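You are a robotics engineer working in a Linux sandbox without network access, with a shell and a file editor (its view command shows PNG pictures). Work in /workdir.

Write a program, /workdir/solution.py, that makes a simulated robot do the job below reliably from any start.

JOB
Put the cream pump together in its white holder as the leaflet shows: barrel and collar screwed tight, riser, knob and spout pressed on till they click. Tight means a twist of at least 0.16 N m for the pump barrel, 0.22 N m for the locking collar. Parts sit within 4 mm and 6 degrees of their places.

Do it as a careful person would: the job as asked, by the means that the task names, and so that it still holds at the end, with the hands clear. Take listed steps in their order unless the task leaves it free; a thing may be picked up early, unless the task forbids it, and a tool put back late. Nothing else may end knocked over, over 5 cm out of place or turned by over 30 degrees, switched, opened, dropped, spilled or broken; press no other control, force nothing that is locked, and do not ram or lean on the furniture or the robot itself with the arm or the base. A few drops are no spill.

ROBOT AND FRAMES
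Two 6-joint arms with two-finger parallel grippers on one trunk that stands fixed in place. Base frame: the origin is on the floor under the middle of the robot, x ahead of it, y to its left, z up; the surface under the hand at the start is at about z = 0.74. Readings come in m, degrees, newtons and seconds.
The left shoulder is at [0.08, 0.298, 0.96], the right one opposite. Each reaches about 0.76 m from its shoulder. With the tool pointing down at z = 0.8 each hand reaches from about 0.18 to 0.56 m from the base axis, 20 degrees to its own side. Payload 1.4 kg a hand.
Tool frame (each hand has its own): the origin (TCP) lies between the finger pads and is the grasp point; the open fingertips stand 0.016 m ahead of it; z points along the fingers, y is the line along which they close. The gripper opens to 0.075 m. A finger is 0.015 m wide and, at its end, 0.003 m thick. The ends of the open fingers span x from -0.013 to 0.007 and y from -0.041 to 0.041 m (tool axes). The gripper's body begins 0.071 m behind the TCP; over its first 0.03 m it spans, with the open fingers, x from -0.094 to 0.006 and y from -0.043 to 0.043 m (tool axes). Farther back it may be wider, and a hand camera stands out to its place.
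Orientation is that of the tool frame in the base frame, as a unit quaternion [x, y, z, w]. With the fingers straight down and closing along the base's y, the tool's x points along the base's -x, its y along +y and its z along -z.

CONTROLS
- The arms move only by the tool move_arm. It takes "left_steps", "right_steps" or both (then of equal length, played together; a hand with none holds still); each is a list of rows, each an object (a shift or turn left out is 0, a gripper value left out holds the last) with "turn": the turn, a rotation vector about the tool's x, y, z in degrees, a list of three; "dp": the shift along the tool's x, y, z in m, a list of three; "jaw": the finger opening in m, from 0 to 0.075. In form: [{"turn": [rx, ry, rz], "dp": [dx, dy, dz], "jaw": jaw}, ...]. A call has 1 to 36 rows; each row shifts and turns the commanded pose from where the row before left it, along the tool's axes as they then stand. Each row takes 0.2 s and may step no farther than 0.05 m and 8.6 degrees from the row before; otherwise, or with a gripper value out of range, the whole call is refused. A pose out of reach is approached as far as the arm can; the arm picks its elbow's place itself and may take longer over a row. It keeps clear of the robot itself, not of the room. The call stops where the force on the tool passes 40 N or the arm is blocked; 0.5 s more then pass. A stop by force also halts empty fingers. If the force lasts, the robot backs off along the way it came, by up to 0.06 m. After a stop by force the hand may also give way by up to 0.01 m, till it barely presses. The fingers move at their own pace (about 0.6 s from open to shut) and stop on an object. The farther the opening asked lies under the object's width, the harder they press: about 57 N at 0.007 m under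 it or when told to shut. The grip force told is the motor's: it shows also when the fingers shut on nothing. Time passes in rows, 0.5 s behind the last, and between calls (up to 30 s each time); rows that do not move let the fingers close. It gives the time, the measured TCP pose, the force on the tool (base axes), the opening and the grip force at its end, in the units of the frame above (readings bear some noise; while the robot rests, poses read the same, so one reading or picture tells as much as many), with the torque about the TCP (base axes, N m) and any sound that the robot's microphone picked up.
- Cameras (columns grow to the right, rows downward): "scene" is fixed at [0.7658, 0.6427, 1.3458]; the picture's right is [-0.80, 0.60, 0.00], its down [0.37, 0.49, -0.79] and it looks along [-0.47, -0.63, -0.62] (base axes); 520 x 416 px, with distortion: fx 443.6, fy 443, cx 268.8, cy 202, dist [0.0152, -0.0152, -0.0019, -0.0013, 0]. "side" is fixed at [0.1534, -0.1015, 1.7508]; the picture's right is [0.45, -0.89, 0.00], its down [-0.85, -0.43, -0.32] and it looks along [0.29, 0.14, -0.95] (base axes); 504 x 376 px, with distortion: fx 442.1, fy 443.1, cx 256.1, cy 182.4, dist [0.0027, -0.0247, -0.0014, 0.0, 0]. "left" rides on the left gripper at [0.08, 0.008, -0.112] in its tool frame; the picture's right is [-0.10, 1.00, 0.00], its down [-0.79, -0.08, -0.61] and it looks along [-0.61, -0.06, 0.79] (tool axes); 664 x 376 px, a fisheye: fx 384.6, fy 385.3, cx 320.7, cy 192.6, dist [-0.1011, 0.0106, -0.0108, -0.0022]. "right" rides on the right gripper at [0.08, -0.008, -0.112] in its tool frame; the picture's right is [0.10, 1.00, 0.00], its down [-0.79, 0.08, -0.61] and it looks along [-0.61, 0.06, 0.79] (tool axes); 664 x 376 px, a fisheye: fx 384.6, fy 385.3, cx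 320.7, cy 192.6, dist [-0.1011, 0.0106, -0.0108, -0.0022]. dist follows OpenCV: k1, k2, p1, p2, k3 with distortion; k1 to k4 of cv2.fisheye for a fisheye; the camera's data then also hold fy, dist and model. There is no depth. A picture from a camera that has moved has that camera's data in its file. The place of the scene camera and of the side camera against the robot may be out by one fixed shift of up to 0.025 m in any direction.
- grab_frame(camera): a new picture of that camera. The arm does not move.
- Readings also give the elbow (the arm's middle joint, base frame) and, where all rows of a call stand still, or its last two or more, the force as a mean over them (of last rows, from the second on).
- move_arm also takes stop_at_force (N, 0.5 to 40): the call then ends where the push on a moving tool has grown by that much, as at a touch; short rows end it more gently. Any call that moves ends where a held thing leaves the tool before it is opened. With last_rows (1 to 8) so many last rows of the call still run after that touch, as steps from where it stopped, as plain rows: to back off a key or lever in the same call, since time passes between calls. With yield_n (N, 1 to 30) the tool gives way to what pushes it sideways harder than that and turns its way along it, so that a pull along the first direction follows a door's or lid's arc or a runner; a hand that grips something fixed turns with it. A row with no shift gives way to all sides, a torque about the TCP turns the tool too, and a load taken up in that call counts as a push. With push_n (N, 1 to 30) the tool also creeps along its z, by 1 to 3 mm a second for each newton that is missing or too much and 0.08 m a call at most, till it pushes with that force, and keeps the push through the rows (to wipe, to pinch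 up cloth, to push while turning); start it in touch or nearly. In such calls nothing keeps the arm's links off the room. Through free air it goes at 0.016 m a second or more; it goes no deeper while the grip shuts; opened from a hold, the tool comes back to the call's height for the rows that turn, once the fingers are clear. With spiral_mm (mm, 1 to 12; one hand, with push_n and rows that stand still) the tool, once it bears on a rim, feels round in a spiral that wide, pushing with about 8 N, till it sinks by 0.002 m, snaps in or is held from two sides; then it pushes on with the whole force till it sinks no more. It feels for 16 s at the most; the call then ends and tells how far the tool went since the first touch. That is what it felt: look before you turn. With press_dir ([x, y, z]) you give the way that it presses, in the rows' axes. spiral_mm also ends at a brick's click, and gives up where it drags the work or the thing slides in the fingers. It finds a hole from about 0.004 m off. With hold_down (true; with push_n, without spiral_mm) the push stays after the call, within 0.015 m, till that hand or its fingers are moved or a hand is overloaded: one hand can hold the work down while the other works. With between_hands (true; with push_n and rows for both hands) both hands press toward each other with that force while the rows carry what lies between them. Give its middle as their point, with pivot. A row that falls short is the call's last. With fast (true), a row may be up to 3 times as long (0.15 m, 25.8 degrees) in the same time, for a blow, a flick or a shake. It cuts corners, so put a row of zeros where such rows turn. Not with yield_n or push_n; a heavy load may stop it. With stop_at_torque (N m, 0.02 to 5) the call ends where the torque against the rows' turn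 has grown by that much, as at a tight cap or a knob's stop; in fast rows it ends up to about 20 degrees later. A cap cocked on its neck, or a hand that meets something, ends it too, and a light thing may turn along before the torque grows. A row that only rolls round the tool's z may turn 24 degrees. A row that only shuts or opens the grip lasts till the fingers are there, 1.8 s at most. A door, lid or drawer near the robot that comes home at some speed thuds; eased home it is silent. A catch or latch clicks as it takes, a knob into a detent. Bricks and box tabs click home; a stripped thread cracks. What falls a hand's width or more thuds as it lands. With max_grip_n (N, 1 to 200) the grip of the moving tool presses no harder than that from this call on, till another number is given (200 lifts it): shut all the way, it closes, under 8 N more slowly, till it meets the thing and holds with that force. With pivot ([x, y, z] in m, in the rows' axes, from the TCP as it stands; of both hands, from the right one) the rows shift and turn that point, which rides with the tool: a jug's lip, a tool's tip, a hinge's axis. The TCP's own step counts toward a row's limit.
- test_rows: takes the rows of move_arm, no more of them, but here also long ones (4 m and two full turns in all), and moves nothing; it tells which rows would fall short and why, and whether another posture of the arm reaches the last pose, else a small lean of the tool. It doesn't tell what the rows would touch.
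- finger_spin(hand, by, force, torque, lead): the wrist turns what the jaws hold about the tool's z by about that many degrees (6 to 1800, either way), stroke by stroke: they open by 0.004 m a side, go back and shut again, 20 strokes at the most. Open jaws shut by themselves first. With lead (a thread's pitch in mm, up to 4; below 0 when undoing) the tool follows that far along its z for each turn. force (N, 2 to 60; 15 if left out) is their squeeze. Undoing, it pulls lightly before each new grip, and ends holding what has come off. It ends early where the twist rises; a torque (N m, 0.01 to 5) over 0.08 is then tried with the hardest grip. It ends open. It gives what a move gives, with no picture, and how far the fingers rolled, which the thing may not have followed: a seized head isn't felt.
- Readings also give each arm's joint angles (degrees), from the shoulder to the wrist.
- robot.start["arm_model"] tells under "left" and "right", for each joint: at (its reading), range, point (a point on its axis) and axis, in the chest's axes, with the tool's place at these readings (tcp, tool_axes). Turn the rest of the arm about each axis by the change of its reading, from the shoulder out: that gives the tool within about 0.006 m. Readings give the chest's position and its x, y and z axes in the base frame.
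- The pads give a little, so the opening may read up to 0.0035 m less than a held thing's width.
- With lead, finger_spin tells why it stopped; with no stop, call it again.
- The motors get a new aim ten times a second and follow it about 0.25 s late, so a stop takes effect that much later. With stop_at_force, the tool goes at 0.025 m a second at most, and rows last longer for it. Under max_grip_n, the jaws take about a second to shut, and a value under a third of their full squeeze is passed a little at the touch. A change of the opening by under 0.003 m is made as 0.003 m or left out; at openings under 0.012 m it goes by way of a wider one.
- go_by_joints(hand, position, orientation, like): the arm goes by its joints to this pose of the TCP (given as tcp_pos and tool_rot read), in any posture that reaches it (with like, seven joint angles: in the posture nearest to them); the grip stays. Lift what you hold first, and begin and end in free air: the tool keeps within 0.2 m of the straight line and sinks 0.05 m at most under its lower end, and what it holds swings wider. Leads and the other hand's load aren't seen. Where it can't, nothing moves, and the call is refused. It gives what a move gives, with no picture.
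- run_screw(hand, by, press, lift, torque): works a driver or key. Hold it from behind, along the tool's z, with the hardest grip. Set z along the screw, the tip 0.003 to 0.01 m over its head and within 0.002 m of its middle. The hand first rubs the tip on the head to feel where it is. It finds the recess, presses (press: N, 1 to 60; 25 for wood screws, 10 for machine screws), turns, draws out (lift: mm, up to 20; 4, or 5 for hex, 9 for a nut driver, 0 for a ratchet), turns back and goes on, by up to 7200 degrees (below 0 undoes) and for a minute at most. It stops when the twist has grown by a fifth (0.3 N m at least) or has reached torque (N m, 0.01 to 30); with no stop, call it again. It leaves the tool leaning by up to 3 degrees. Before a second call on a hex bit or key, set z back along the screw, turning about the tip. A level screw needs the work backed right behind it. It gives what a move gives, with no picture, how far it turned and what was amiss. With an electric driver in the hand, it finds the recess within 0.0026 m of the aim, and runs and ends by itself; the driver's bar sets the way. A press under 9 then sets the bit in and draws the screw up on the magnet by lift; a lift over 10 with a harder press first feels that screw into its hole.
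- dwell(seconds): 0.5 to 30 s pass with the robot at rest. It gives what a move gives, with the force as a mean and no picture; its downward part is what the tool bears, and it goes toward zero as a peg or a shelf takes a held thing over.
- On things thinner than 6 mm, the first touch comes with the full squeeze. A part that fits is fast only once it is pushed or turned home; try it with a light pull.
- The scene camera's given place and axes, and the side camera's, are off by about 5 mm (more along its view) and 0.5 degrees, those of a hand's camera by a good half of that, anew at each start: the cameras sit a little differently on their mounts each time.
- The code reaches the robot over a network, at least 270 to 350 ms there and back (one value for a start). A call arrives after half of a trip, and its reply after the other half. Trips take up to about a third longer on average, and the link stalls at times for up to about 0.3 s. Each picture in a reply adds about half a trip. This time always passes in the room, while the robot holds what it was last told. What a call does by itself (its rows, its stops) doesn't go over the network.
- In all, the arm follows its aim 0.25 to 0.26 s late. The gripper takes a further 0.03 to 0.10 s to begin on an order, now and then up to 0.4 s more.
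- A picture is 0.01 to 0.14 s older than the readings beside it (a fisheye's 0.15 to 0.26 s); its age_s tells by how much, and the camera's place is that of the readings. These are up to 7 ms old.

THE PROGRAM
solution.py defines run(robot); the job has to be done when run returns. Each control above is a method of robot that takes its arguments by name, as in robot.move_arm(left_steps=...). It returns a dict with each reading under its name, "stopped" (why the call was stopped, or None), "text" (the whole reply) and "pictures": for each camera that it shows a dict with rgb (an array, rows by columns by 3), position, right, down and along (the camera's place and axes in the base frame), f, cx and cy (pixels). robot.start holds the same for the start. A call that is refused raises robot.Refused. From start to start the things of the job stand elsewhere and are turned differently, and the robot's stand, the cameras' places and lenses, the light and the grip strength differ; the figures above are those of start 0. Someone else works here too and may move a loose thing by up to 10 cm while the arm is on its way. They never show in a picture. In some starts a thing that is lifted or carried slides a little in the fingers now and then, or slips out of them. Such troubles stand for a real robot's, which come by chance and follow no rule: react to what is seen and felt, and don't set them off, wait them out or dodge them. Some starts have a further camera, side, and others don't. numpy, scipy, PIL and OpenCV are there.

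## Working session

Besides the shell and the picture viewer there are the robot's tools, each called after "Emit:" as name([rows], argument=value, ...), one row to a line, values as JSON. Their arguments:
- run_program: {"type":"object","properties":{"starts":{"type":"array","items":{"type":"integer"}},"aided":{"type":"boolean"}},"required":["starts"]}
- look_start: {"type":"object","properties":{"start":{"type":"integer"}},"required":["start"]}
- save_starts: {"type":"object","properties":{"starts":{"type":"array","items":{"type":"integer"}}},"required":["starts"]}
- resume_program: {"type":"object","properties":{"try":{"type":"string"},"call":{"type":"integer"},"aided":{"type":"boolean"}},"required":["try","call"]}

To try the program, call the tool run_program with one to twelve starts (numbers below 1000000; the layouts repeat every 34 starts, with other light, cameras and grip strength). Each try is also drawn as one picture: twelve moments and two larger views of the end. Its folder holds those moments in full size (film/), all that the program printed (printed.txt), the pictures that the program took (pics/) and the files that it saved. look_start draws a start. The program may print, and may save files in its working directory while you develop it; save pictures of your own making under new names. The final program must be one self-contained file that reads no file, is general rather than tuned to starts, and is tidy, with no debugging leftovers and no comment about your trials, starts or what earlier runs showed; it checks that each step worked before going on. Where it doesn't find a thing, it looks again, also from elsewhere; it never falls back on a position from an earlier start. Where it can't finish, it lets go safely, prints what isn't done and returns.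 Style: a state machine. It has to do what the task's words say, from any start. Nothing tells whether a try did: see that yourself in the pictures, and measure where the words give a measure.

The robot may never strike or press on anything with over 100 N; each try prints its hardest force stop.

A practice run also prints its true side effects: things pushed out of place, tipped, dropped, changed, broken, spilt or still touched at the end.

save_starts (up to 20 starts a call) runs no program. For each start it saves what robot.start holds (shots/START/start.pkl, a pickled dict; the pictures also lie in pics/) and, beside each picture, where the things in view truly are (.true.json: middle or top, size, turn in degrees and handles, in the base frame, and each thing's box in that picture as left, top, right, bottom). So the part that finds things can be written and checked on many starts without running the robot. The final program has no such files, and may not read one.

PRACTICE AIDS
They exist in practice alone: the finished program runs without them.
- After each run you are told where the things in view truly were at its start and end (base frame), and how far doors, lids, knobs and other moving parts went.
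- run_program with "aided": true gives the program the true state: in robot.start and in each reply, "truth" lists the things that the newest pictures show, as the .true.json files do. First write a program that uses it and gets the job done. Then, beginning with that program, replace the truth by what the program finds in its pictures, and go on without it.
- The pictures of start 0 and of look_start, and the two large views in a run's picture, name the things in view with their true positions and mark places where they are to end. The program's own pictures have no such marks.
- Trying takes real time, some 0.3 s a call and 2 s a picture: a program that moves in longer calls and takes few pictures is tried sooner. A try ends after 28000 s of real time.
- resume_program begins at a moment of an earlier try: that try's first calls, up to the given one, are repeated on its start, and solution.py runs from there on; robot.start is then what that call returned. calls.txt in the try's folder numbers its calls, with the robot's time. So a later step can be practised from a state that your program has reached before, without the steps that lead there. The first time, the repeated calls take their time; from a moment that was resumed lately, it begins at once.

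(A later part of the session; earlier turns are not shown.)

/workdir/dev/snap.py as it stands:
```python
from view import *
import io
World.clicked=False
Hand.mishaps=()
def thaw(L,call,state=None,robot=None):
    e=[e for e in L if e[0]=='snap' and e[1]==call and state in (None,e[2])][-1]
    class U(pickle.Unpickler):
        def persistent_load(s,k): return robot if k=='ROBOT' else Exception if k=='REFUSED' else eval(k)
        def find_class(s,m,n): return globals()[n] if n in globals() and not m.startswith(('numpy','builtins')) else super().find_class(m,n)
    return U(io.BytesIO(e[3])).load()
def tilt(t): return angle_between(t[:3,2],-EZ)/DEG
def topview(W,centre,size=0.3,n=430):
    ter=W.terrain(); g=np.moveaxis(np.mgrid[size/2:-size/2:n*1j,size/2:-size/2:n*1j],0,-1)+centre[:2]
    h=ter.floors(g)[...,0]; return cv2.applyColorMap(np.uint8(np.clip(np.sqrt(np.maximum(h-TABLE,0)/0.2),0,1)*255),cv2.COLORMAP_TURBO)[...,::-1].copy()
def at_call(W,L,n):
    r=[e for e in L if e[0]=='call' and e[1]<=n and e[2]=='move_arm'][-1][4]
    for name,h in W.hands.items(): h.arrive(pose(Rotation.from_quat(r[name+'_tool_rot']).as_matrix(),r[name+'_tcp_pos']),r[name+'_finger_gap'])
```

```bash
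cd /workdir && ls && wc -l src/*.py && diff -r src tmp/src_063
```

```text
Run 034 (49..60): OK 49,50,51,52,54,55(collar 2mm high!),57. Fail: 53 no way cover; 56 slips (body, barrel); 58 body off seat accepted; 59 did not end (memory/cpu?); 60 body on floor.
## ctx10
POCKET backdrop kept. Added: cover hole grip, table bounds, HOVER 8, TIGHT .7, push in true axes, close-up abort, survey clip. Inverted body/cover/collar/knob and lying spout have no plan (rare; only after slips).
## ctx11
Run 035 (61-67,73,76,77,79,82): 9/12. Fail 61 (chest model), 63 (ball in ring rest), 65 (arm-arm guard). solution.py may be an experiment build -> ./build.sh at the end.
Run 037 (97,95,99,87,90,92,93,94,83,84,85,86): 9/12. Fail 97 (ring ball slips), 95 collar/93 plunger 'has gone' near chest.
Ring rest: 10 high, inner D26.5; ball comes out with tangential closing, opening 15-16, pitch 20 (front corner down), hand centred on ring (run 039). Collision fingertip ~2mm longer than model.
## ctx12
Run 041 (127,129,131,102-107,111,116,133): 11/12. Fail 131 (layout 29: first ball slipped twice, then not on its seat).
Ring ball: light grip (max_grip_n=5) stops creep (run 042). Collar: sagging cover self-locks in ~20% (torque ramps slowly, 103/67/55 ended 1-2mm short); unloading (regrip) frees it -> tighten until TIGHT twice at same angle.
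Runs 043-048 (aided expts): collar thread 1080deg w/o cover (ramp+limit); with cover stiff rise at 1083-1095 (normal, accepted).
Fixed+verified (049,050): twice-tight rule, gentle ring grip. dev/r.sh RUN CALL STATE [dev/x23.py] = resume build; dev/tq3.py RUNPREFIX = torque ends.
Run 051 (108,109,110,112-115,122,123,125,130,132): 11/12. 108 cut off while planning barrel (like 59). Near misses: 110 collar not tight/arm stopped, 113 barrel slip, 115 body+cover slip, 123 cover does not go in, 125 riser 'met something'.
## ctx13
build.sh
dev
kin.py
pics
runs
shots
solution.py
src
start0
tmp
truth.py
up.py
   101 src/00_head.py
   205 src/10_shapes.py
    58 src/15_models.py
   129 src/20_camera.py
    87 src/25_fit.py
   233 src/30_belief.py
   112 src/35_hand.py
    81 src/38_terrain.py
   136 src/40_world.py
   215 src/50_arm.py
   156 src/55_grasp.py
   430 src/60_search.py
    33 src/65_steps.py
   218 src/68_plan.py
   214 src/70_cell.py
   296 src/72_join.py
   181 src/80_job.py
  2885 total
diff -r src/72_join.py tmp/src_063/72_join.py
65,70d64
<     @staticmethod
<     def legible(arm):
<         """The held part, unless it is a tall one that the hand's camera sees end on, which misleads."""
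<         end_on = angle_between(arm.eye() - arm.load.centre(), EZ) < 30 * DEG
<         return [] if end_on and arm.load.shape in (RISER, SPRING, PLUNGER) else [arm.load]
< 
76,80c70
< 
<         def watch_across(eye):
<             return self.watch(arm.partner, points, [base, thing], crosswise(eye, points), 8 * attempt)
< 
<         if self.look(arm, base, *self.legible(arm))[0].absent:
---
>         if self.look(arm, base, thing)[0].absent:
82c72,73
<         if thing.shape is not BALL and watch_across(arm.eye()):
---
>         across = crosswise(arm.eye(), points)
>         if thing.shape is not BALL and self.watch(arm.partner, points, [base, thing], across, 8 * attempt):
85,86d75
<             if not self.legible(arm) and watch_across(arm.partner.eye()):
<                 self.look(arm.partner, base, thing)
92c81
<         if any(fit.absent for fit in self.look(arm, base, *self.legible(arm))[1:]):
---
>         if self.look(arm, base, arm.load)[1].absent:
```

```bash
cd /workdir && cat build.sh && awk 'length>110' src/*.py | wc -l && ./build.sh dev/log.py && cd dev && timeout 550 python mock.py 032_start34 2>&1 | tail -5
```

```text
#!/bin/sh
# ./build.sh -> final ; ./build.sh dev/x.py -> with hooks and that run()
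cd /workdir
if [ -z "$1" ]; then cat src/*.py > solution.py; else cat src/*.py dev/hooks.py "$@" > solution.py; fi
python -c "import solution" && wc -l solution.py
0
2998 solution.py
The collar is in place.
The knob is in place.
The spout is in place.
The pump is together.
032_start34 478 40s 
```

```bash
cd /workdir && cat src/00_head.py src/65_steps.py src/72_join.py
```

```text
"""Assembles the cream pump in its holder.

The hand cameras find the parts by matching the edges of their known shapes. One Kalman filter
holds the poses of all things together with the errors of the arms and of the camera mounts. A
state machine takes the parts in the leaflet's order, and checks each one before it goes on.
"""
import itertools
from dataclasses import dataclass, replace
from functools import lru_cache

import cv2
import numpy as np
from scipy.linalg import block_diag
from scipy.spatial import ConvexHull
from scipy.spatial.transform import Rotation

MM = 0.001
DEG = np.pi / 180
TABLE = 0.74
EX, EY, EZ = np.eye(3)


# ---------------------------------------------------------------------------------------------
# Poses are 4 x 4 matrices. A twist is a small turn (3) and a shift (3) in a pose's own axes.
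# ---------------------------------------------------------------------------------------------

def pose(turn=None, shift=None):
    result = np.eye(4)
    if turn is not None:
        result[:3, :3] = turn
    if shift is not None:
        result[:3, 3] = shift
    return result


def shifted(x=0.0, y=0.0, z=0.0):
    return pose(shift=(x, y, z))


def turned(axis, angle):
    return pose(cv2.Rodrigues(np.asarray(axis, float) * angle)[0])


def inverse(frame):
    return pose(frame[:3, :3].T, -frame[:3, :3].T @ frame[:3, 3])


def carry(frame, points):
    return np.asarray(points, float) @ frame[:3, :3].T + frame[:3, 3]


def carry_all(frames, points):
    return points @ frames[:, :3, :3].transpose(0, 2, 1) + frames[:, None, :3, 3]


def from_twist(twist):
    return pose(cv2.Rodrigues(np.array(twist[:3], float))[0], twist[3:])


def to_twist(frame):
    return np.r_[Rotation.from_matrix(frame[:3, :3]).as_rotvec(), frame[:3, 3]]


def adjoint(frame):
    """Takes a twist in the axes of `frame` to the axes that `frame` is given in."""
    result = np.zeros((6, 6))
    result[:3, :3] = result[3:, 3:] = frame[:3, :3]
    result[3:, :3] = np.cross(frame[:3, 3], frame[:3, :3].T).T
    return result


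def length(vectors):
    return np.sqrt((np.asarray(vectors) ** 2).sum(-1))


def unit(vectors):
    return vectors / (length(vectors)[..., None] + 1e-12)


def angle_between(a, b):
    return np.arctan2(length(np.cross(a, b)), np.dot(a, b))


def swing(a, b):
    """The shortest turn that takes direction a to direction b."""
    return turned(unit(np.cross(a, b)), angle_between(a, b))


def heading(vector):
    return np.arctan2(vector[1], vector[0])


def blend(start, end, share):
    return start @ from_twist(to_twist(inverse(start) @ end) * share)


def about(point, turn):
    """A turn about a point of the base frame."""
    return shifted(*point) @ turn @ shifted(*-np.asarray(point))


@dataclass(frozen=True)
class Step:
    """One step of the leaflet. Heights are in millimetres above the part's seat."""
    part: str
    base: str           # the thing that it goes on or in
    seat: tuple         # in the axes of the base
    clear: float        # from this height up it is clear of the rest
    low: float          # the hand lowers it to this height
    means: str          # what takes it from there to its seat: "weight", "screw" or "press"
    play: tuple = (0.15, 0.2, 0.7)      # on its seat: degrees, millimetres sideways and in height
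    gleam: tuple = ()   # of a part that ends deep within the pump: its shiny top's radius and height
    sinks: float = 12   # how far it may be pushed past its seat, as what is under it gives way

    @property
    def local(self):
        return shifted(*np.multiply(self.seat, MM))


STEPS = (
    Step("body", "holder", (0, 0, 1), 9, 0, "weight", (0.5, 0.6, 0.4)),
    Step("first ball", "body", (BARREL_X, 0, 14), 16.4, 17, "weight", gleam=(1, 12)),
    Step("second ball", "body", (RISER_X, 0, 8), 33.5, 34, "weight", gleam=(1, 12)),
    Step("barrel", "body", (BARREL_X, 0, 20.2), 10.2, 10, "screw"),
    Step("riser", "body", (RISER_X, 0, 26.4), 15.1, 2, "press"),
    Step("spring", "barrel", (0, 0, 10), 91, 62, "weight", gleam=(11, 54)),
    Step("plunger", "barrel", (0, 0, 64.8), 36.2, 0, "weight", (2, 1, 2)),
    Step("cover", "body", (0, 0, 95), 55, 0, "weight", (5.5, 1, 3)),
    Step("collar", "barrel", (0, 0, 87.6), 52.5, 9, "screw"),
    Step("knob", "plunger", (0, 0, 65.5), 9.5, 2, "press", sinks=26),
    Step("spout", "riser", (0, 0, 108.6), 12.6, 2, "press"),
)




# ---------------------------------------------------------------------------------------------
# Skills: fitting a part into the pump.
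# ---------------------------------------------------------------------------------------------

PITCH = 3 * MM
MOST_TURNED = 4.5 * 360 * DEG       # the threads are three turns long
HOVER = 8 * MM  # over the highest point that a part could touch
TIGHT = 0.7     # N m as read, which includes up to 0.2 N m of the joints' friction
SPIRAL_ANGLES = np.sqrt(np.arange(48) * 4 * np.pi)
SPIRAL = np.array([carry(turned(EZ, angle), EX * angle * 0.19 * MM) for angle in SPIRAL_ANGLES])
NEARBY = np.mgrid[-16:17, -16:17, 0:1].reshape(3, -1).T * 0.25 * MM


def swung(tool, point, angle):
    return about(point, turned(EZ, angle)) @ tool


def gleam(picture, centre, radius):
    """How much brighter than its surroundings a ring about this point is, in grey levels."""
    grey = np.float32(patch_of(picture, centre, 24)[0]).mean(-1)
    bright = cv2.morphologyEx(grey, cv2.MORPH_TOPHAT, cv2.getStructuringElement(cv2.MORPH_ELLIPSE, (9, 9)))
    ring = 24 + (NEARBY[:, None] / MM + radius * round_about(1, 0.3))[..., :2]
    return np.median(sample(bright, ring), 1).max()


class Fitter(Handler):
    def __init__(self, robot):
        super().__init__(robot)
        self.built = []

    def suppose_seated(self, step, least=(0, 0, 0)):
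        """Takes a part to be on its seat to within its play, or to within `least` if that is more."""
        thing, (turn, sideways, height) = self.things[step.part], np.maximum(step.play, least)
        thing.reset(self.things[step.base], step.local)
        thing.doubt((turn, turn, min(turn, 1)), (sideways, sideways, height))

    def refresh(self):
        """Any work on the pump may shift its parts within their play."""
        for step in self.built:
            self.suppose_seated(step)

    def seat_of(self, step):
        """Where the part of a step belongs. A round part may stay turned as it is."""
        thing, seat = self.things[step.part], self.things[step.base].pose() @ step.local
        if thing.parent and thing.shape in SYMMETRIC:
            turn = seat[:3, :3].T @ thing.pose()[:3, :3]
            seat = seat @ turned(EZ, np.arctan2(turn[1, 0] - turn[0, 1], turn[0, 0] + turn[1, 1]))
        return seat

    def offset(self, step):
        """Where the part is, from its seat."""
        return carry(inverse(self.seat_of(step)), self.things[step.part].pose()[:3, 3])

    def height(self, step):
        return self.offset(step)[2]

    def tipping(self, step):
        """How far its tilt lifts the part's edge. A rim may have tipped it in the fingers."""
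        thing = self.things[step.part]
        slope = self.seat_of(step)[:3, 2] @ thing.pose()[:3, :2]
        return (thing.shape.skin[:, :2] @ slope).max()

    @staticmethod
    def legible(arm):
        """The held part, unless it is a tall one that the hand's camera sees end on, which misleads."""
        end_on = angle_between(arm.eye() - arm.load.centre(), EZ) < 30 * DEG
        return [] if end_on and arm.load.shape in (RISER, SPRING, PLUNGER) else [arm.load]

    def offer(self, arm, step, attempt):
        """Holds the part just over its opening, while the other hand's camera looks on."""
        ring = round_about(0.02, 0.016) * 0.02
        points = carry(self.seat_of(step), np.vstack([ring + EZ * (step.clear + z) * MM for z in (-25, 25)]))
        thing, base = arm.load, self.things[step.base]

        def watch_across(eye):
            return self.watch(arm.partner, points, [base, thing], crosswise(eye, points), 8 * attempt)

        if self.look(arm, base, *self.legible(arm))[0].absent:
            raise Setback(f"the {base.name} is not where it was")
        if thing.shape is not BALL and watch_across(arm.eye()):
            thing.doubt(2 * MM / thing.shape.radius / DEG, 0.5)     # its tilt shows best from the side
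            self.look(arm.partner, base, thing)
            if not self.legible(arm) and watch_across(arm.partner.eye()):
                self.look(arm.partner, base, thing)
        self.align(arm, step, step.clear * MM + HOVER)

    def compare(self, arm, step):
        """Looks at the held part and its base. Tells by how much the belief was off."""
        before, base = self.offset(step), self.things[step.base]
        if any(fit.absent for fit in self.look(arm, base, *self.legible(arm))[1:]):
            self.check_hold(arm)
        if not arm.partner.parked():
            self.look(arm.partner, base, arm.load)
        return length((self.offset(step) - before)[:2])

    def align(self, arm, step, height):
        """Brings the part to this height over its seat, by sight."""
        def settle():
            place = self.seat_of(step) @ shifted(z=height)
            arm.settle(arm.tool_for(place), point=arm.load.local[:3, 3], tries=3)

        for _ in range(3):
            settle()
            if self.compare(arm, step) < 0.7 * MM:
                break
        settle()

    def withdraw(self, arm, step):
        arm.ease()
        arm.push(EZ * ((step.clear + 15) * MM - self.height(step)), step=8 * MM)
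        arm.trim()
        self.check_hold(arm)

    def lower(self, arm, step):
        """Lowers the part, and feels for the opening wherever it is caught on a rim."""
        searches, overshoot = 0, 0 if step.gleam else 3 * MM
        for _ in range(50):
            left = self.height(step) - step.low * MM
            depth = min(6 * MM, max(left, 0) + overshoot)
            if arm.push(EZ * (arm.strain()[2] - depth), step=3 * MM):
                break
            if self.height(step) < (step.low + 3) * MM:
                if depth < 6 * MM or arm.strain()[2] > 3 * MM:
                    return True
            elif arm.strain()[2] > 4 * MM:
                searches += 1
                if searches > 4 or not (self.feel if step.base == "holder" else self.peck)(arm, step):
                    break
        return False

    def feel(self, arm, step):
        """Slides the part over the rim in a spiral, pressing lightly, till it sinks."""
        rim = self.height(step)
        offset = (self.seat_of(step) - arm.load.pose())[:3, 3] * (1, 1, 0)
        middle = shifted(*(arm.strain() + offset - 3.2 * MM * EZ)) @ arm.command
        for piece in np.array_split(SPIRAL, 8):
            if arm.play([shifted(*shift) @ middle for shift in piece]):
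                return False
            if self.height(step) < rim - 1.8 * MM:
                arm.push(arm.strain() * (1, 1, 0))
                return True
        return False

    def peck(self, arm, step):
        """Takes a new look, and then sets the part down on the likeliest spot of the rim that is
        left, till it sinks. Sliding would rock the pump."""
        touch = arm.hand.reading[2, 3]
        arm.push(EZ * (arm.strain()[2] + 5 * MM))
        self.compare(arm, step)
        tipped = 0.65 * self.tipping(step)
        self.align(arm, step, self.height(step) + tipped)
        rim = self.height(step) + touch + tipped - arm.hand.reading[2, 3]
        odds, bias = np.exp(-0.5 * (length(NEARBY) / (1.5 * MM)) ** 2), 0
        for _ in range(24):
            aim = NEARBY[odds.argmax()]
            place = self.seat_of(step) @ shifted(*(aim - bias + rim * EZ))
            over = arm.hand.reading_at(arm.posture_for(arm.tool_for(place)))
            lifted = shifted(z=over[2, 3] + 5 * MM - arm.command[2, 3]) @ arm.command
            if arm.play([lifted] + [shifted(z=rise * MM) @ over for rise in (5, 2, -1, -3, -5)]):
                return False
            if self.height(step) < rim - 1.5 * MM and arm.strain()[2] < 3 * MM:
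                return True
            landed = self.offset(step) * (1, 1, 0)
            odds *= 1 - 0.8 * np.exp(-0.5 * (length(NEARBY - landed) / (0.8 * MM)) ** 2)
            bias += 0.3 * (landed - aim)
        return False

    def free_arc(self, arm, tool, axis):
        """How far the open hand can turn about an upright through this point, clockwise and back."""
        angles = np.arange(-150, 151, 5) * DEG
        postures = arm.hand.kinematics.solve(np.array([swung(tool, axis, angle) for angle in angles]))
        free = arm.hand.leeway(postures) > 3 * DEG
        terrain = self.world.terrain([arm.load], arm.partner.hand)
        free[free] = terrain.room(arm.hand, postures[free], arm.grasp.opening - 2 * MM) > -1 * MM
        return [sign * 5 * DEG * np.argmin(np.r_[free[30 + sign::sign], False]) for sign in (-1, 1)]

    def grip_anew(self, arm, step, tools):
        """Opens the fingers, swings them back a little above these poses, and shuts them in the last."""
        thing = arm.load
        arm.jaws(arm.grasp.opening - 2 * MM)
        thing.attach(self.things[step.base])
        halted = arm.glide(*(shifted(z=3 * MM) @ tool for tool in tools))
        if halted or length(arm.strain()) > 12 * MM and length(arm.force()) > 12:
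            raise Setback(f"the {arm.name} hand met something")
        arm.trim()
        arm.settle(tools[-1], 1 * MM, tries=2)
        if not arm.grasp.holds_at(arm.jaws(SHUT)):
            raise Setback(f"missed the {thing.name}")
        thing.reset(arm.hand, seen(arm.hand, thing))

    def screw(self, arm, step):
        """Turns the part clockwise about its axis, stroke by stroke. What it clamps may bind on the
        way and comes free when the grip is renewed, so it has to get tight twice at one angle.
        Tells whether the thread took."""
        arm.partner.park()
        seat = self.seat_of(step)
        self.refresh()
        tool, axis, top = arm.tool_for(seat), seat[:3, 3], min(self.height(step), step.low * MM)
        end, start = self.free_arc(arm, shifted(z=top / 2) @ tool, axis)
        if start - end < 20 * DEG:
            raise Setback(f"no room to turn the {step.part}")
        angle, turned_by, torque, hardest, careful, tight_at = 0, 0, 0, 0, 0, -np.inf

        def height():
            return max(top - turned_by / (2 * np.pi) * PITCH, 0)

        def path(first, last, press=0):
            angles = np.linspace(first, last, 2 + int(abs(last - first) / (7 * DEG)))[1:]
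            return [shifted(z=height() - press) @ swung(tool, axis, angle) for angle in angles]

        while torque < TIGHT or turned_by - tight_at > 25 * DEG:
            careful = 4 if torque > 0.23 else careful - 1
            piece = (1.5 if torque > 0.5 else 2.5 if careful > 0 else 7 if height() < 0.2 * MM else 16) * DEG
            if torque >= TIGHT:
                tight_at = turned_by
            if torque >= TIGHT or angle - piece < end:
                arm.glide(*path(angle, angle))
                self.grip_anew(arm, step, path(angle, start))
                angle = start
            if turned_by > MOST_TURNED and hardest < 0.6 * TIGHT:
                arm.glide(*path(angle, 0))
                return False
            if turned_by > MOST_TURNED or arm.glide(*path(angle, angle - piece, 5 * MM)):
                raise Setback(f"the {step.part} does not get tight")
            angle, turned_by, torque = angle - piece, turned_by + piece, arm.torque_about(axis)
            hardest = max(hardest, torque)
        return True

    def press(self, arm, step):
        """Pushes the part down harder and harder till it clicks. The wrist gives way under the
        load and would tip the pump over, so the command is moved against that."""
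        hand = arm.hand
        for _ in range(50):
            if self.world.clicked or arm.force()[2] > 34 or self.height(step) < -step.sinks * MM:
                break
            place = arm.load.pose()
            upright = self.seat_of(step) @ shifted(z=self.height(step))
            back = blend(place, upright, 0.7) @ inverse(place) @ hand.pose()
            rates = hand.kinematics.rates(hand.posture())
            give = rates[3:].T @ (hand.pose()[2, :3] * -1.5) / STIFFNESS
            give += np.linalg.solve(rates, to_twist(inverse(hand.pose()) @ back))
            if arm.play([hand.nominal.forward(hand.nominal.solve(arm.command, 0) + give)]):
                break
        arm.ease()
        if not self.world.clicked:
            raise Setback(f"the {step.part} does not click")

    def misfit(self, step):
        """How far the part is off its seat: sideways, in height, and in angle."""
        twist = to_twist(inverse(self.seat_of(step)) @ self.things[step.part].pose())
        return length(twist[3:5]), abs(twist[5]), length(twist[:3])

    def seated(self, step):
        (sideways, height, angle), (turn, _, rise) = self.misfit(step), step.play
        return sideways < 3.5 * MM and height < 3 * max(rise, 1) * MM and angle < max(3 * turn, 5) * DEG

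    def measure(self, arm, step):
        """Looks from one side after another where the part that was let go has come to rest, till
        it is seen on its seat. Tells whether it is seen at all."""
        thing, base = self.things[step.part], self.things[step.base]
        self.refresh()
        self.suppose_seated(step)
        if step.gleam:
            arm.partner.park()
            return self.peers_in(arm, step)
        points, found = thing.landmarks(), None
        for attempt in range(arm.partner.parked(), 4):
            self.suppose_seated(step, (1.5, 1, 3.5))
            if attempt:
                arm.partner.park()
                self.watch(arm, points, [thing], crosswise(arm.eye(), points), 3 * attempt - 3)
            _, fit = self.look(arm if attempt else arm.partner, base, thing)
            if fit.share > GOOD_FIT and thing.height_doubt() < 1.5 * MM:
                found = thing.local
                if self.seated(step):
                    return True
        if found is not None:
            thing.local = found
        return found is not None

    def peers_in(self, arm, step):
        """Looks straight down into the opening for the gleam of the part."""
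        thing, (radius, height) = self.things[step.part], step.gleam
        top = EZ * height * MM
        for attempt in range(3):
            points = carry(thing.pose(), top + radius * MM * round_about(1, 1))
            self.watch(arm, points, [thing], lambda views: 30 * (1 + views[:, 2]), 3 * attempt)
            view = View(self.world, arm.hand, arm.picture())
            self.world.learn(view, self.things[step.base])
            if gleam(view.picture, carry(seen(view.camera, thing), top), radius) > 20:
                return True
        return False
```

```bash
cd /workdir && cat src/80_job.py src/70_cell.py
```

```text
# ---------------------------------------------------------------------------------------------
# The state machine. Each state is a method that returns the next one.
# ---------------------------------------------------------------------------------------------

class Job:
    PATIENCE = 8        # setbacks in one step
    LEGS = 12           # times that a part is set down on the way, in one step

    def __init__(self, robot):
        self.fitter, self.troubles = Fitter(robot), (Setback, robot.Refused, ValueError, cv2.error)
        self.world, self.things = self.fitter.world, self.fitter.things
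        self.steps = list(STEPS)
        self.surveys = self.setbacks = self.legs = 0
        self.arm, self.thing, self.carry = self.fitter.arms["left"], None, None
        self.engaged = self.fastened = False

    @property
    def step(self):
        return self.steps[0]

    def run(self):
        state = self.start
        while state:
            try:
                state = state()
            except self.troubles as trouble:
                print(f"Setback: {trouble}.")
                self.setbacks += 1
                self.arm.hand.mishaps += (self.arm.hand.posture(),)
                state = self.recover if self.setbacks <= self.PATIENCE else self.finish

    def start(self):
        self.fitter.calibrate()
        return self.survey

    def survey(self):
        """Finds all things, and looks once more from elsewhere if one is missing."""
        for _ in range(2):
            self.fitter.survey(variety=min(self.surveys, 1))
            self.surveys += 1
            if all(thing.known for thing in self.things.values()):
                break
        return self.plan

    def plan(self):
        """Chooses what to pick up next and where to bring it."""
        holder, part = self.things["holder"], self.things[self.step.part]
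        for thing in (holder, self.things["left board"]):
            if not thing.known:
                raise Setback(f"the {thing.name} is not to be seen")
        if not part.known:      # it is not on the table, so it may be in the pump
            self.thing, self.fastened, part.known = part, self.step.means == "weight", True
            part.missed_at.clear()
            return self.check
        self.fitter.refresh()
        self.thing, self.carry = choose_carry(self.world, self.step, self.fitter.seat_of(self.step))
        self.arm = self.fitter.arms[self.carry.hand.name]
        self.legs += not self.carry.to_seat
        return self.fetch if self.legs <= self.LEGS else self.finish

    def fetch(self):
        if not self.fitter.approach(self.arm, self.thing, self.carry.grasp):
            self.legs += 1
            return self.plan
        self.fitter.pick(self.arm, self.thing, self.carry.grasp)
        self.world.clicked = False
        return self.hand_over if self.carry.relay else self.insert if self.carry.to_seat else self.shift

    def hand_over(self):
        self.fitter.bring(self.arm, self.carry.goal)
        self.arm, (self.carry, to_table) = self.arm.partner, self.carry.relay
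        self.arm.origin = to_table.goal
        self.fitter.take_from_partner(self.arm, self.carry.grasp)
        return self.insert

    def shift(self):
        """Sets a part down elsewhere, to get it out of the way or to take it anew."""
        self.fitter.set_down(self.arm, self.carry.goal)
        return self.plan

    def insert(self):
        self.fitter.bring(self.arm, self.carry.goal @ shifted(z=(self.step.clear + 18) * MM))
        return self.enter

    def enter(self):
        for attempt in range(3):
            self.fitter.offer(self.arm, self.step, attempt)
            if self.fitter.lower(self.arm, self.step) or self.world.clicked:
                return self.fasten
            self.fitter.withdraw(self.arm, self.step)
        raise Setback(f"the {self.step.part} does not go in")

    def fasten(self):
        self.engaged = True
        if self.step.means == "screw" and not self.fitter.screw(self.arm, self.step):
            return self.lift_out
        if self.step.means == "press":
            self.fitter.press(self.arm, self.step)
        self.fastened = True
        return self.check

    def lift_out(self):
        """A part that spins freely has missed its thread, and has to go in anew."""
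        print(f"The {self.step.part} has missed its thread.")
        self.legs += 3
        if self.legs > self.LEGS:
            return self.finish
        self.fitter.withdraw(self.arm, self.step)
        self.engaged = False
        return self.enter

    def check(self):
        """Lets go, and looks whether the part sits where it belongs."""
        step, thing, fastened = self.step, self.thing, self.fastened
        if self.arm.load:
            self.arm.release(self.things[step.base])
        in_sight = self.fitter.measure(self.arm, step)
        self.engaged = self.fastened = False
        felt = fastened and step.means != "weight"
        if fastened and self.fitter.seated(step) if in_sight else felt:
            return self.advance
        sideways, _, angle = self.fitter.misfit(step)
        if not in_sight:
            thing.lose()
        elif felt or step.means != "weight" and sideways < 3.5 * MM and angle < 8 * DEG:
            return self.regrip
        thing.attach(None)
        raise Setback(f"the {step.part} is not on its seat")

    def regrip(self):
        """Takes a part that is in but not fast where it stands."""
        self.legs += 1
        if self.legs > self.LEGS:
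            return self.finish
        hand, grasp = Planner(self.world, self.thing).in_place(self.step)
        self.arm, self.engaged = self.fitter.arms[hand.name], True
        if not self.fitter.approach(self.arm, self.thing, grasp):
            return self.regrip
        self.fitter.grip(self.arm, self.thing, grasp)
        return self.fasten

    def advance(self):
        print(f"The {self.step.part} is in place.")
        self.fitter.built.append(self.steps.pop(0))
        self.setbacks = self.legs = 0
        for hand in self.world.hands.values():
            hand.mishaps = ()
        return self.plan if self.steps else self.finish

    def recover(self):
        if self.engaged and self.thing.known:
            return self.check
        self.engaged = self.fastened = False
        self.free_hands()
        return self.survey

    def free_hands(self):
        for arm in self.fitter.arms.values():
            if arm.load and self.engaged:
                arm.release(self.things[self.step.base])
            elif arm.load:
                self.fitter.put_back(arm)
            arm.back_off()

    def finish(self):
        """Leaves the hands empty and clear, and tells how far the job has got."""
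        for _ in range(3):
            try:
                self.free_hands()
                self.fitter.park()
                break
            except self.troubles as trouble:
                print(f"Setback: {trouble}.")
        left = ", ".join(step.part for step in self.steps)
        print(f"Not done: {left}." if left else "The pump is together.")


def run(robot):
    Job(robot).run()


# ---------------------------------------------------------------------------------------------
# Skills: looking, picking up and putting down.
# ---------------------------------------------------------------------------------------------

# Postures of the left arm from which its camera sees its half of the table.
SURVEY = np.array([[-40, 5, 110, 80, -10, -45], [-20, 40, 65, 65, 20, -90], [-5, 5, 120, 45, 40, -100],
                   [25, 35, 80, 60, 35, -95], [5, 35, 65, 80, -20, 95], [-30, 35, 80, 65, -40, 95],
                   [-10, -15, 135, 50, -40, 90], [-40, -25, 150, 25, -35, 95]]) * DEG
NARROW = 0.014      # an opening at which the fingers hide little
GENTLE, FIRM = 5, 200       # newtons; a firm grip at the edge of the pads squeezes a ball out


class Handler:
    def __init__(self, robot):
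        self.world = World(robot.start)
        self.things = self.world.things
        self.arms = {name: Arm(robot, self.world, hand) for name, hand in self.world.hands.items()}
        for name, arm in self.arms.items():
            arm.partner = self.arms[self.world.other(arm.hand).name]
            self.world.match_fingers(arm.hand, Picture(robot.start["pictures"][name], arm.hand.gap))
        self.chance = np.random.default_rng(0)

    def calibrate(self):
        for arm in self.arms.values():
            arm.jaws(NARROW)
            self.world.match_fingers(arm.hand, arm.picture())

    def park(self):
        """Parks both arms, and one that was just stopped last."""
        for arm in sorted(self.arms.values(), key=lambda arm: arm.halted):
            arm.park()

    def survey(self, variety):
        """Looks over the whole table. `variety` moves the viewpoints off their usual places."""
        views = []
        try:
            self.park()
            for arm in self.arms.values():
                side = arm.hand.side
                for posture in SURVEY * (side, 1, 1, 1, side, side):
                    posture = posture + variety * self.chance.uniform(-1, 1, 6) * (10, 0, 0, 4, 8, 15) * DEG
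                    if arm.go(np.clip(posture, LOWEST + 10 * DEG, HIGHEST - 10 * DEG), NARROW):
                        views.append(View(self.world, arm.hand, arm.picture()).keep())
                arm.park()
            if views:
                take_stock(self.world, views)
        finally:
            self.world.belief.dismiss(len(views))

    def look(self, arm, *things):
        return self.world.learn(View(self.world, arm.hand, arm.picture()), *things)

    def sees(self, arm, thing):
        """Looks for a thing where it is believed to be, and then farther round."""
        view = View(self.world, arm.hand, arm.picture())
        if thing.shape is BALL and not thing.held():
            self.world.learn(view)
            merit, place = spot_ball(self.world, [view], thing, thing.pose(), 12)
            if merit > 0:
                thing.reset(view.camera, inverse(view.camera.pose()) @ place)
                thing.attach(None)
                thing.doubt(0.1, (1.2, 1.2, 0.7))
            return merit > 0
        self.world.reconsider(thing, view)
        fit, = self.world.learn(view, thing)
        if fit.share < GOOD_FIT:
            fit, = self.world.match([(view, thing)], 12 * thing.wobble())
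        return fit.share > GOOD_FIT

    def watch(self, arm, points, but, preference, skip=0):
        """Brings an arm's camera to where it sees these points."""
        postures = viewpoints(self.world, arm.hand, points, preference, but)
        return any(arm.go(posture, OPEN) for posture in (postures[skip:] + postures[:skip])[:6])

    def seek(self, arm, thing):
        """Looks for a thing from where the hand is, and failing that from elsewhere."""
        points = thing.landmarks()
        if self.sees(arm, thing):
            return True
        return self.watch(arm, points, [thing], crosswise(arm.eye(), points, 0.7)) and self.sees(arm, thing)

    def approach(self, arm, thing, grasp):
        """Brings the open hand over a thing. Tells whether the grasp still suits it, seen from there."""
        def come_above():
            arm.travel(arm.above(thing.pose() @ grasp.tool, grasp.opening, 12 * MM), grasp.opening)
            return arm.hand.posture()

        arm.partner.park()
        above, believed = come_above(), thing.pose()
        thing.doubt((1, 1, 2), (2, 2, 0.5))
        if not self.seek(arm, thing):
            thing.lose()
            raise Setback(f"the {thing.name} is not where it was")
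        if length(to_twist(inverse(believed) @ thing.pose())[:3]) > 90 * DEG:
            return False
        if self.world.ring_offset(thing) is None:
            posture = arm.posture_for(thing.pose() @ grasp.tool)
            if self.world.terrain().room(arm.hand, posture[None], grasp.opening) < -2.5 * MM:
                return False
        if abs(arm.hand.posture() - above).max() > 10 * DEG:
            come_above()
        return True

    def grip(self, arm, thing, grasp):
        in_ring = self.world.ring_offset(thing) is not None
        (self.delve if in_ring else self.close_in)(arm, thing, grasp)
        if not grasp.holds_at(arm.jaws(SHUT, max_grip_n=GENTLE if in_ring else FIRM)):
            arm.jaws(grasp.opening)
            thing.lose()
            raise Setback(f"missed the {thing.name}")
        arm.origin = thing.pose()
        self.take_over(arm, thing, grasp)

    def close_in(self, arm, thing, grasp):
        """Brings the open fingers round a thing, by sight."""
        def tool(height=0.0):
            return shifted(z=height) @ thing.pose() @ grasp.tool

        for height in (0.012, 0):
            arm.settle(tool(height), 1.5 * MM, tries=2)
            if self.look(arm, thing)[0].absent and thing.shape is not BALL:
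                thing.lose()
                raise Setback(f"the {thing.name} has gone")
        arm.settle(tool(), 1 * MM, tries=3)

    def delve(self, arm, ball, grasp):
        """The fingers fit into the ring only in its middle, and hardly wider open than the ball."""
        tool = shifted(*0.014 * EZ - self.world.ring_offset(ball)) @ ball.pose() @ grasp.tool
        arm.jaws(grasp.width + 1.4 * MM)
        arm.settle(tool)
        self.look(arm, ball)
        arm.settle(tool)
        for _ in range(10):
            if arm.push(-2 * MM * EZ, step=1.1 * MM) or arm.strain()[2] > 4.5 * MM:
                break

    @staticmethod
    def take_over(arm, thing, grasp):
        """The pads have drawn the part into their middle, and parallel to them."""
        local = seen(arm.hand, thing)
        point = carry(local, grasp.point)
        across = unit(EY - local[:3, 2] * local[1, 2]) if grasp.round else local[:3, :3] @ grasp.tool[:3, 1]
        thing.reset(arm.hand, shifted(y=-point[1]) @ about(point, swing(across, EY)) @ local)
        thing.loosen(spread((1, 2, 1.5), (1, 0.3, 1)), arm.hand.pose() @ shifted(*point * (1, 0, 1)))
        arm.load, arm.grasp = thing, grasp

    def pick(self, arm, thing, grasp):
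        self.grip(arm, thing, grasp)
        arm.glide(shifted(z=0.028) @ arm.hand.pose(), step=0.01)
        arm.trim()
        self.check_hold(arm)

    def check_hold(self, arm):
        """A held thing may slide between the pads."""
        arm.load.loosen(spread((0.3, 2, 0.3), (2, 0.1, 2)), arm.hand.pose())
        return self.sees(arm, arm.load)

    def bring(self, arm, place):
        """Carries the held thing to this pose in free air."""
        arm.travel(arm.posture_for(arm.tool_for(place)))
        self.check_hold(arm)

    def take_from_partner(self, arm, grasp):
        """Takes a thing out of the other hand. The hand that ends empty backs out along its fingers."""
        giver, thing = arm.partner, arm.partner.load

        def tool(back=0.0):
            return thing.pose() @ grasp.tool @ shifted(z=-back)

        if not arm.go(arm.posture_for(tool(APART)), grasp.opening):
            raise Setback(f"no free way for the {arm.name} arm")
        empty, opening = arm, grasp.opening
        try:
            for back in (APART, 0.025, 0):
                arm.settle(tool(back), 1.5 * MM, tries=2)
                self.look(arm, thing)
            arm.settle(tool(), 1 * MM, tries=3)
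            if not grasp.holds_at(arm.jaws(SHUT, max_grip_n=FIRM)):
                raise Setback(f"missed the {thing.name}")
            self.take_over(arm, thing, grasp)
            empty, opening, giver.load = giver, giver.grasp.opening, None
        finally:
            empty.jaws(opening)
            empty.glide(empty.hand.pose() @ shifted(z=-APART), step=0.015)
            empty.park()

    def set_down(self, arm, place):
        thing = arm.load
        self.bring(arm, shifted(z=0.025) @ place)
        arm.settle(arm.tool_for(shifted(z=0.008) @ place), 1.5 * MM, tries=3)
        for _ in range(12):
            if (arm.push(-2 * MM * EZ, step=1.1 * MM) or arm.strain()[2] > 3.5 * MM
                    or thing.centre()[2] < carry(place, thing.shape.centre)[2] - 1.5 * MM):
                break
        arm.release(None)
        thing.doubt(2, 1.5)
        self.sees(arm, thing)

    def put_back(self, arm):
        """Sets the held thing down where it came from: aslant, if it has turned so far in the
        fingers that the hand can't hold it level there."""
        thing, hand = arm.load, arm.hand
        aslant, terrain = arm.origin @ arm.grasp.tool @ thing.local, self.world.terrain([thing])
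        for share in np.linspace(0, 1, 5):
            place = blend(arm.origin, aslant, share)
            floor, lowest = (carry(where, thing.shape.skin)[:, 2].min() for where in (arm.origin, place))
            place = shifted(z=floor - lowest) @ place
            postures = hand.kinematics.solve(arm.tool_for(np.array([place, shifted(z=0.025) @ place])))
            if (hand.leeway(postures).min() > 2 * DEG
                    and terrain.room(hand, postures, hand.gap).min() > -2 * MM):
                break
        self.set_down(arm, place)
```

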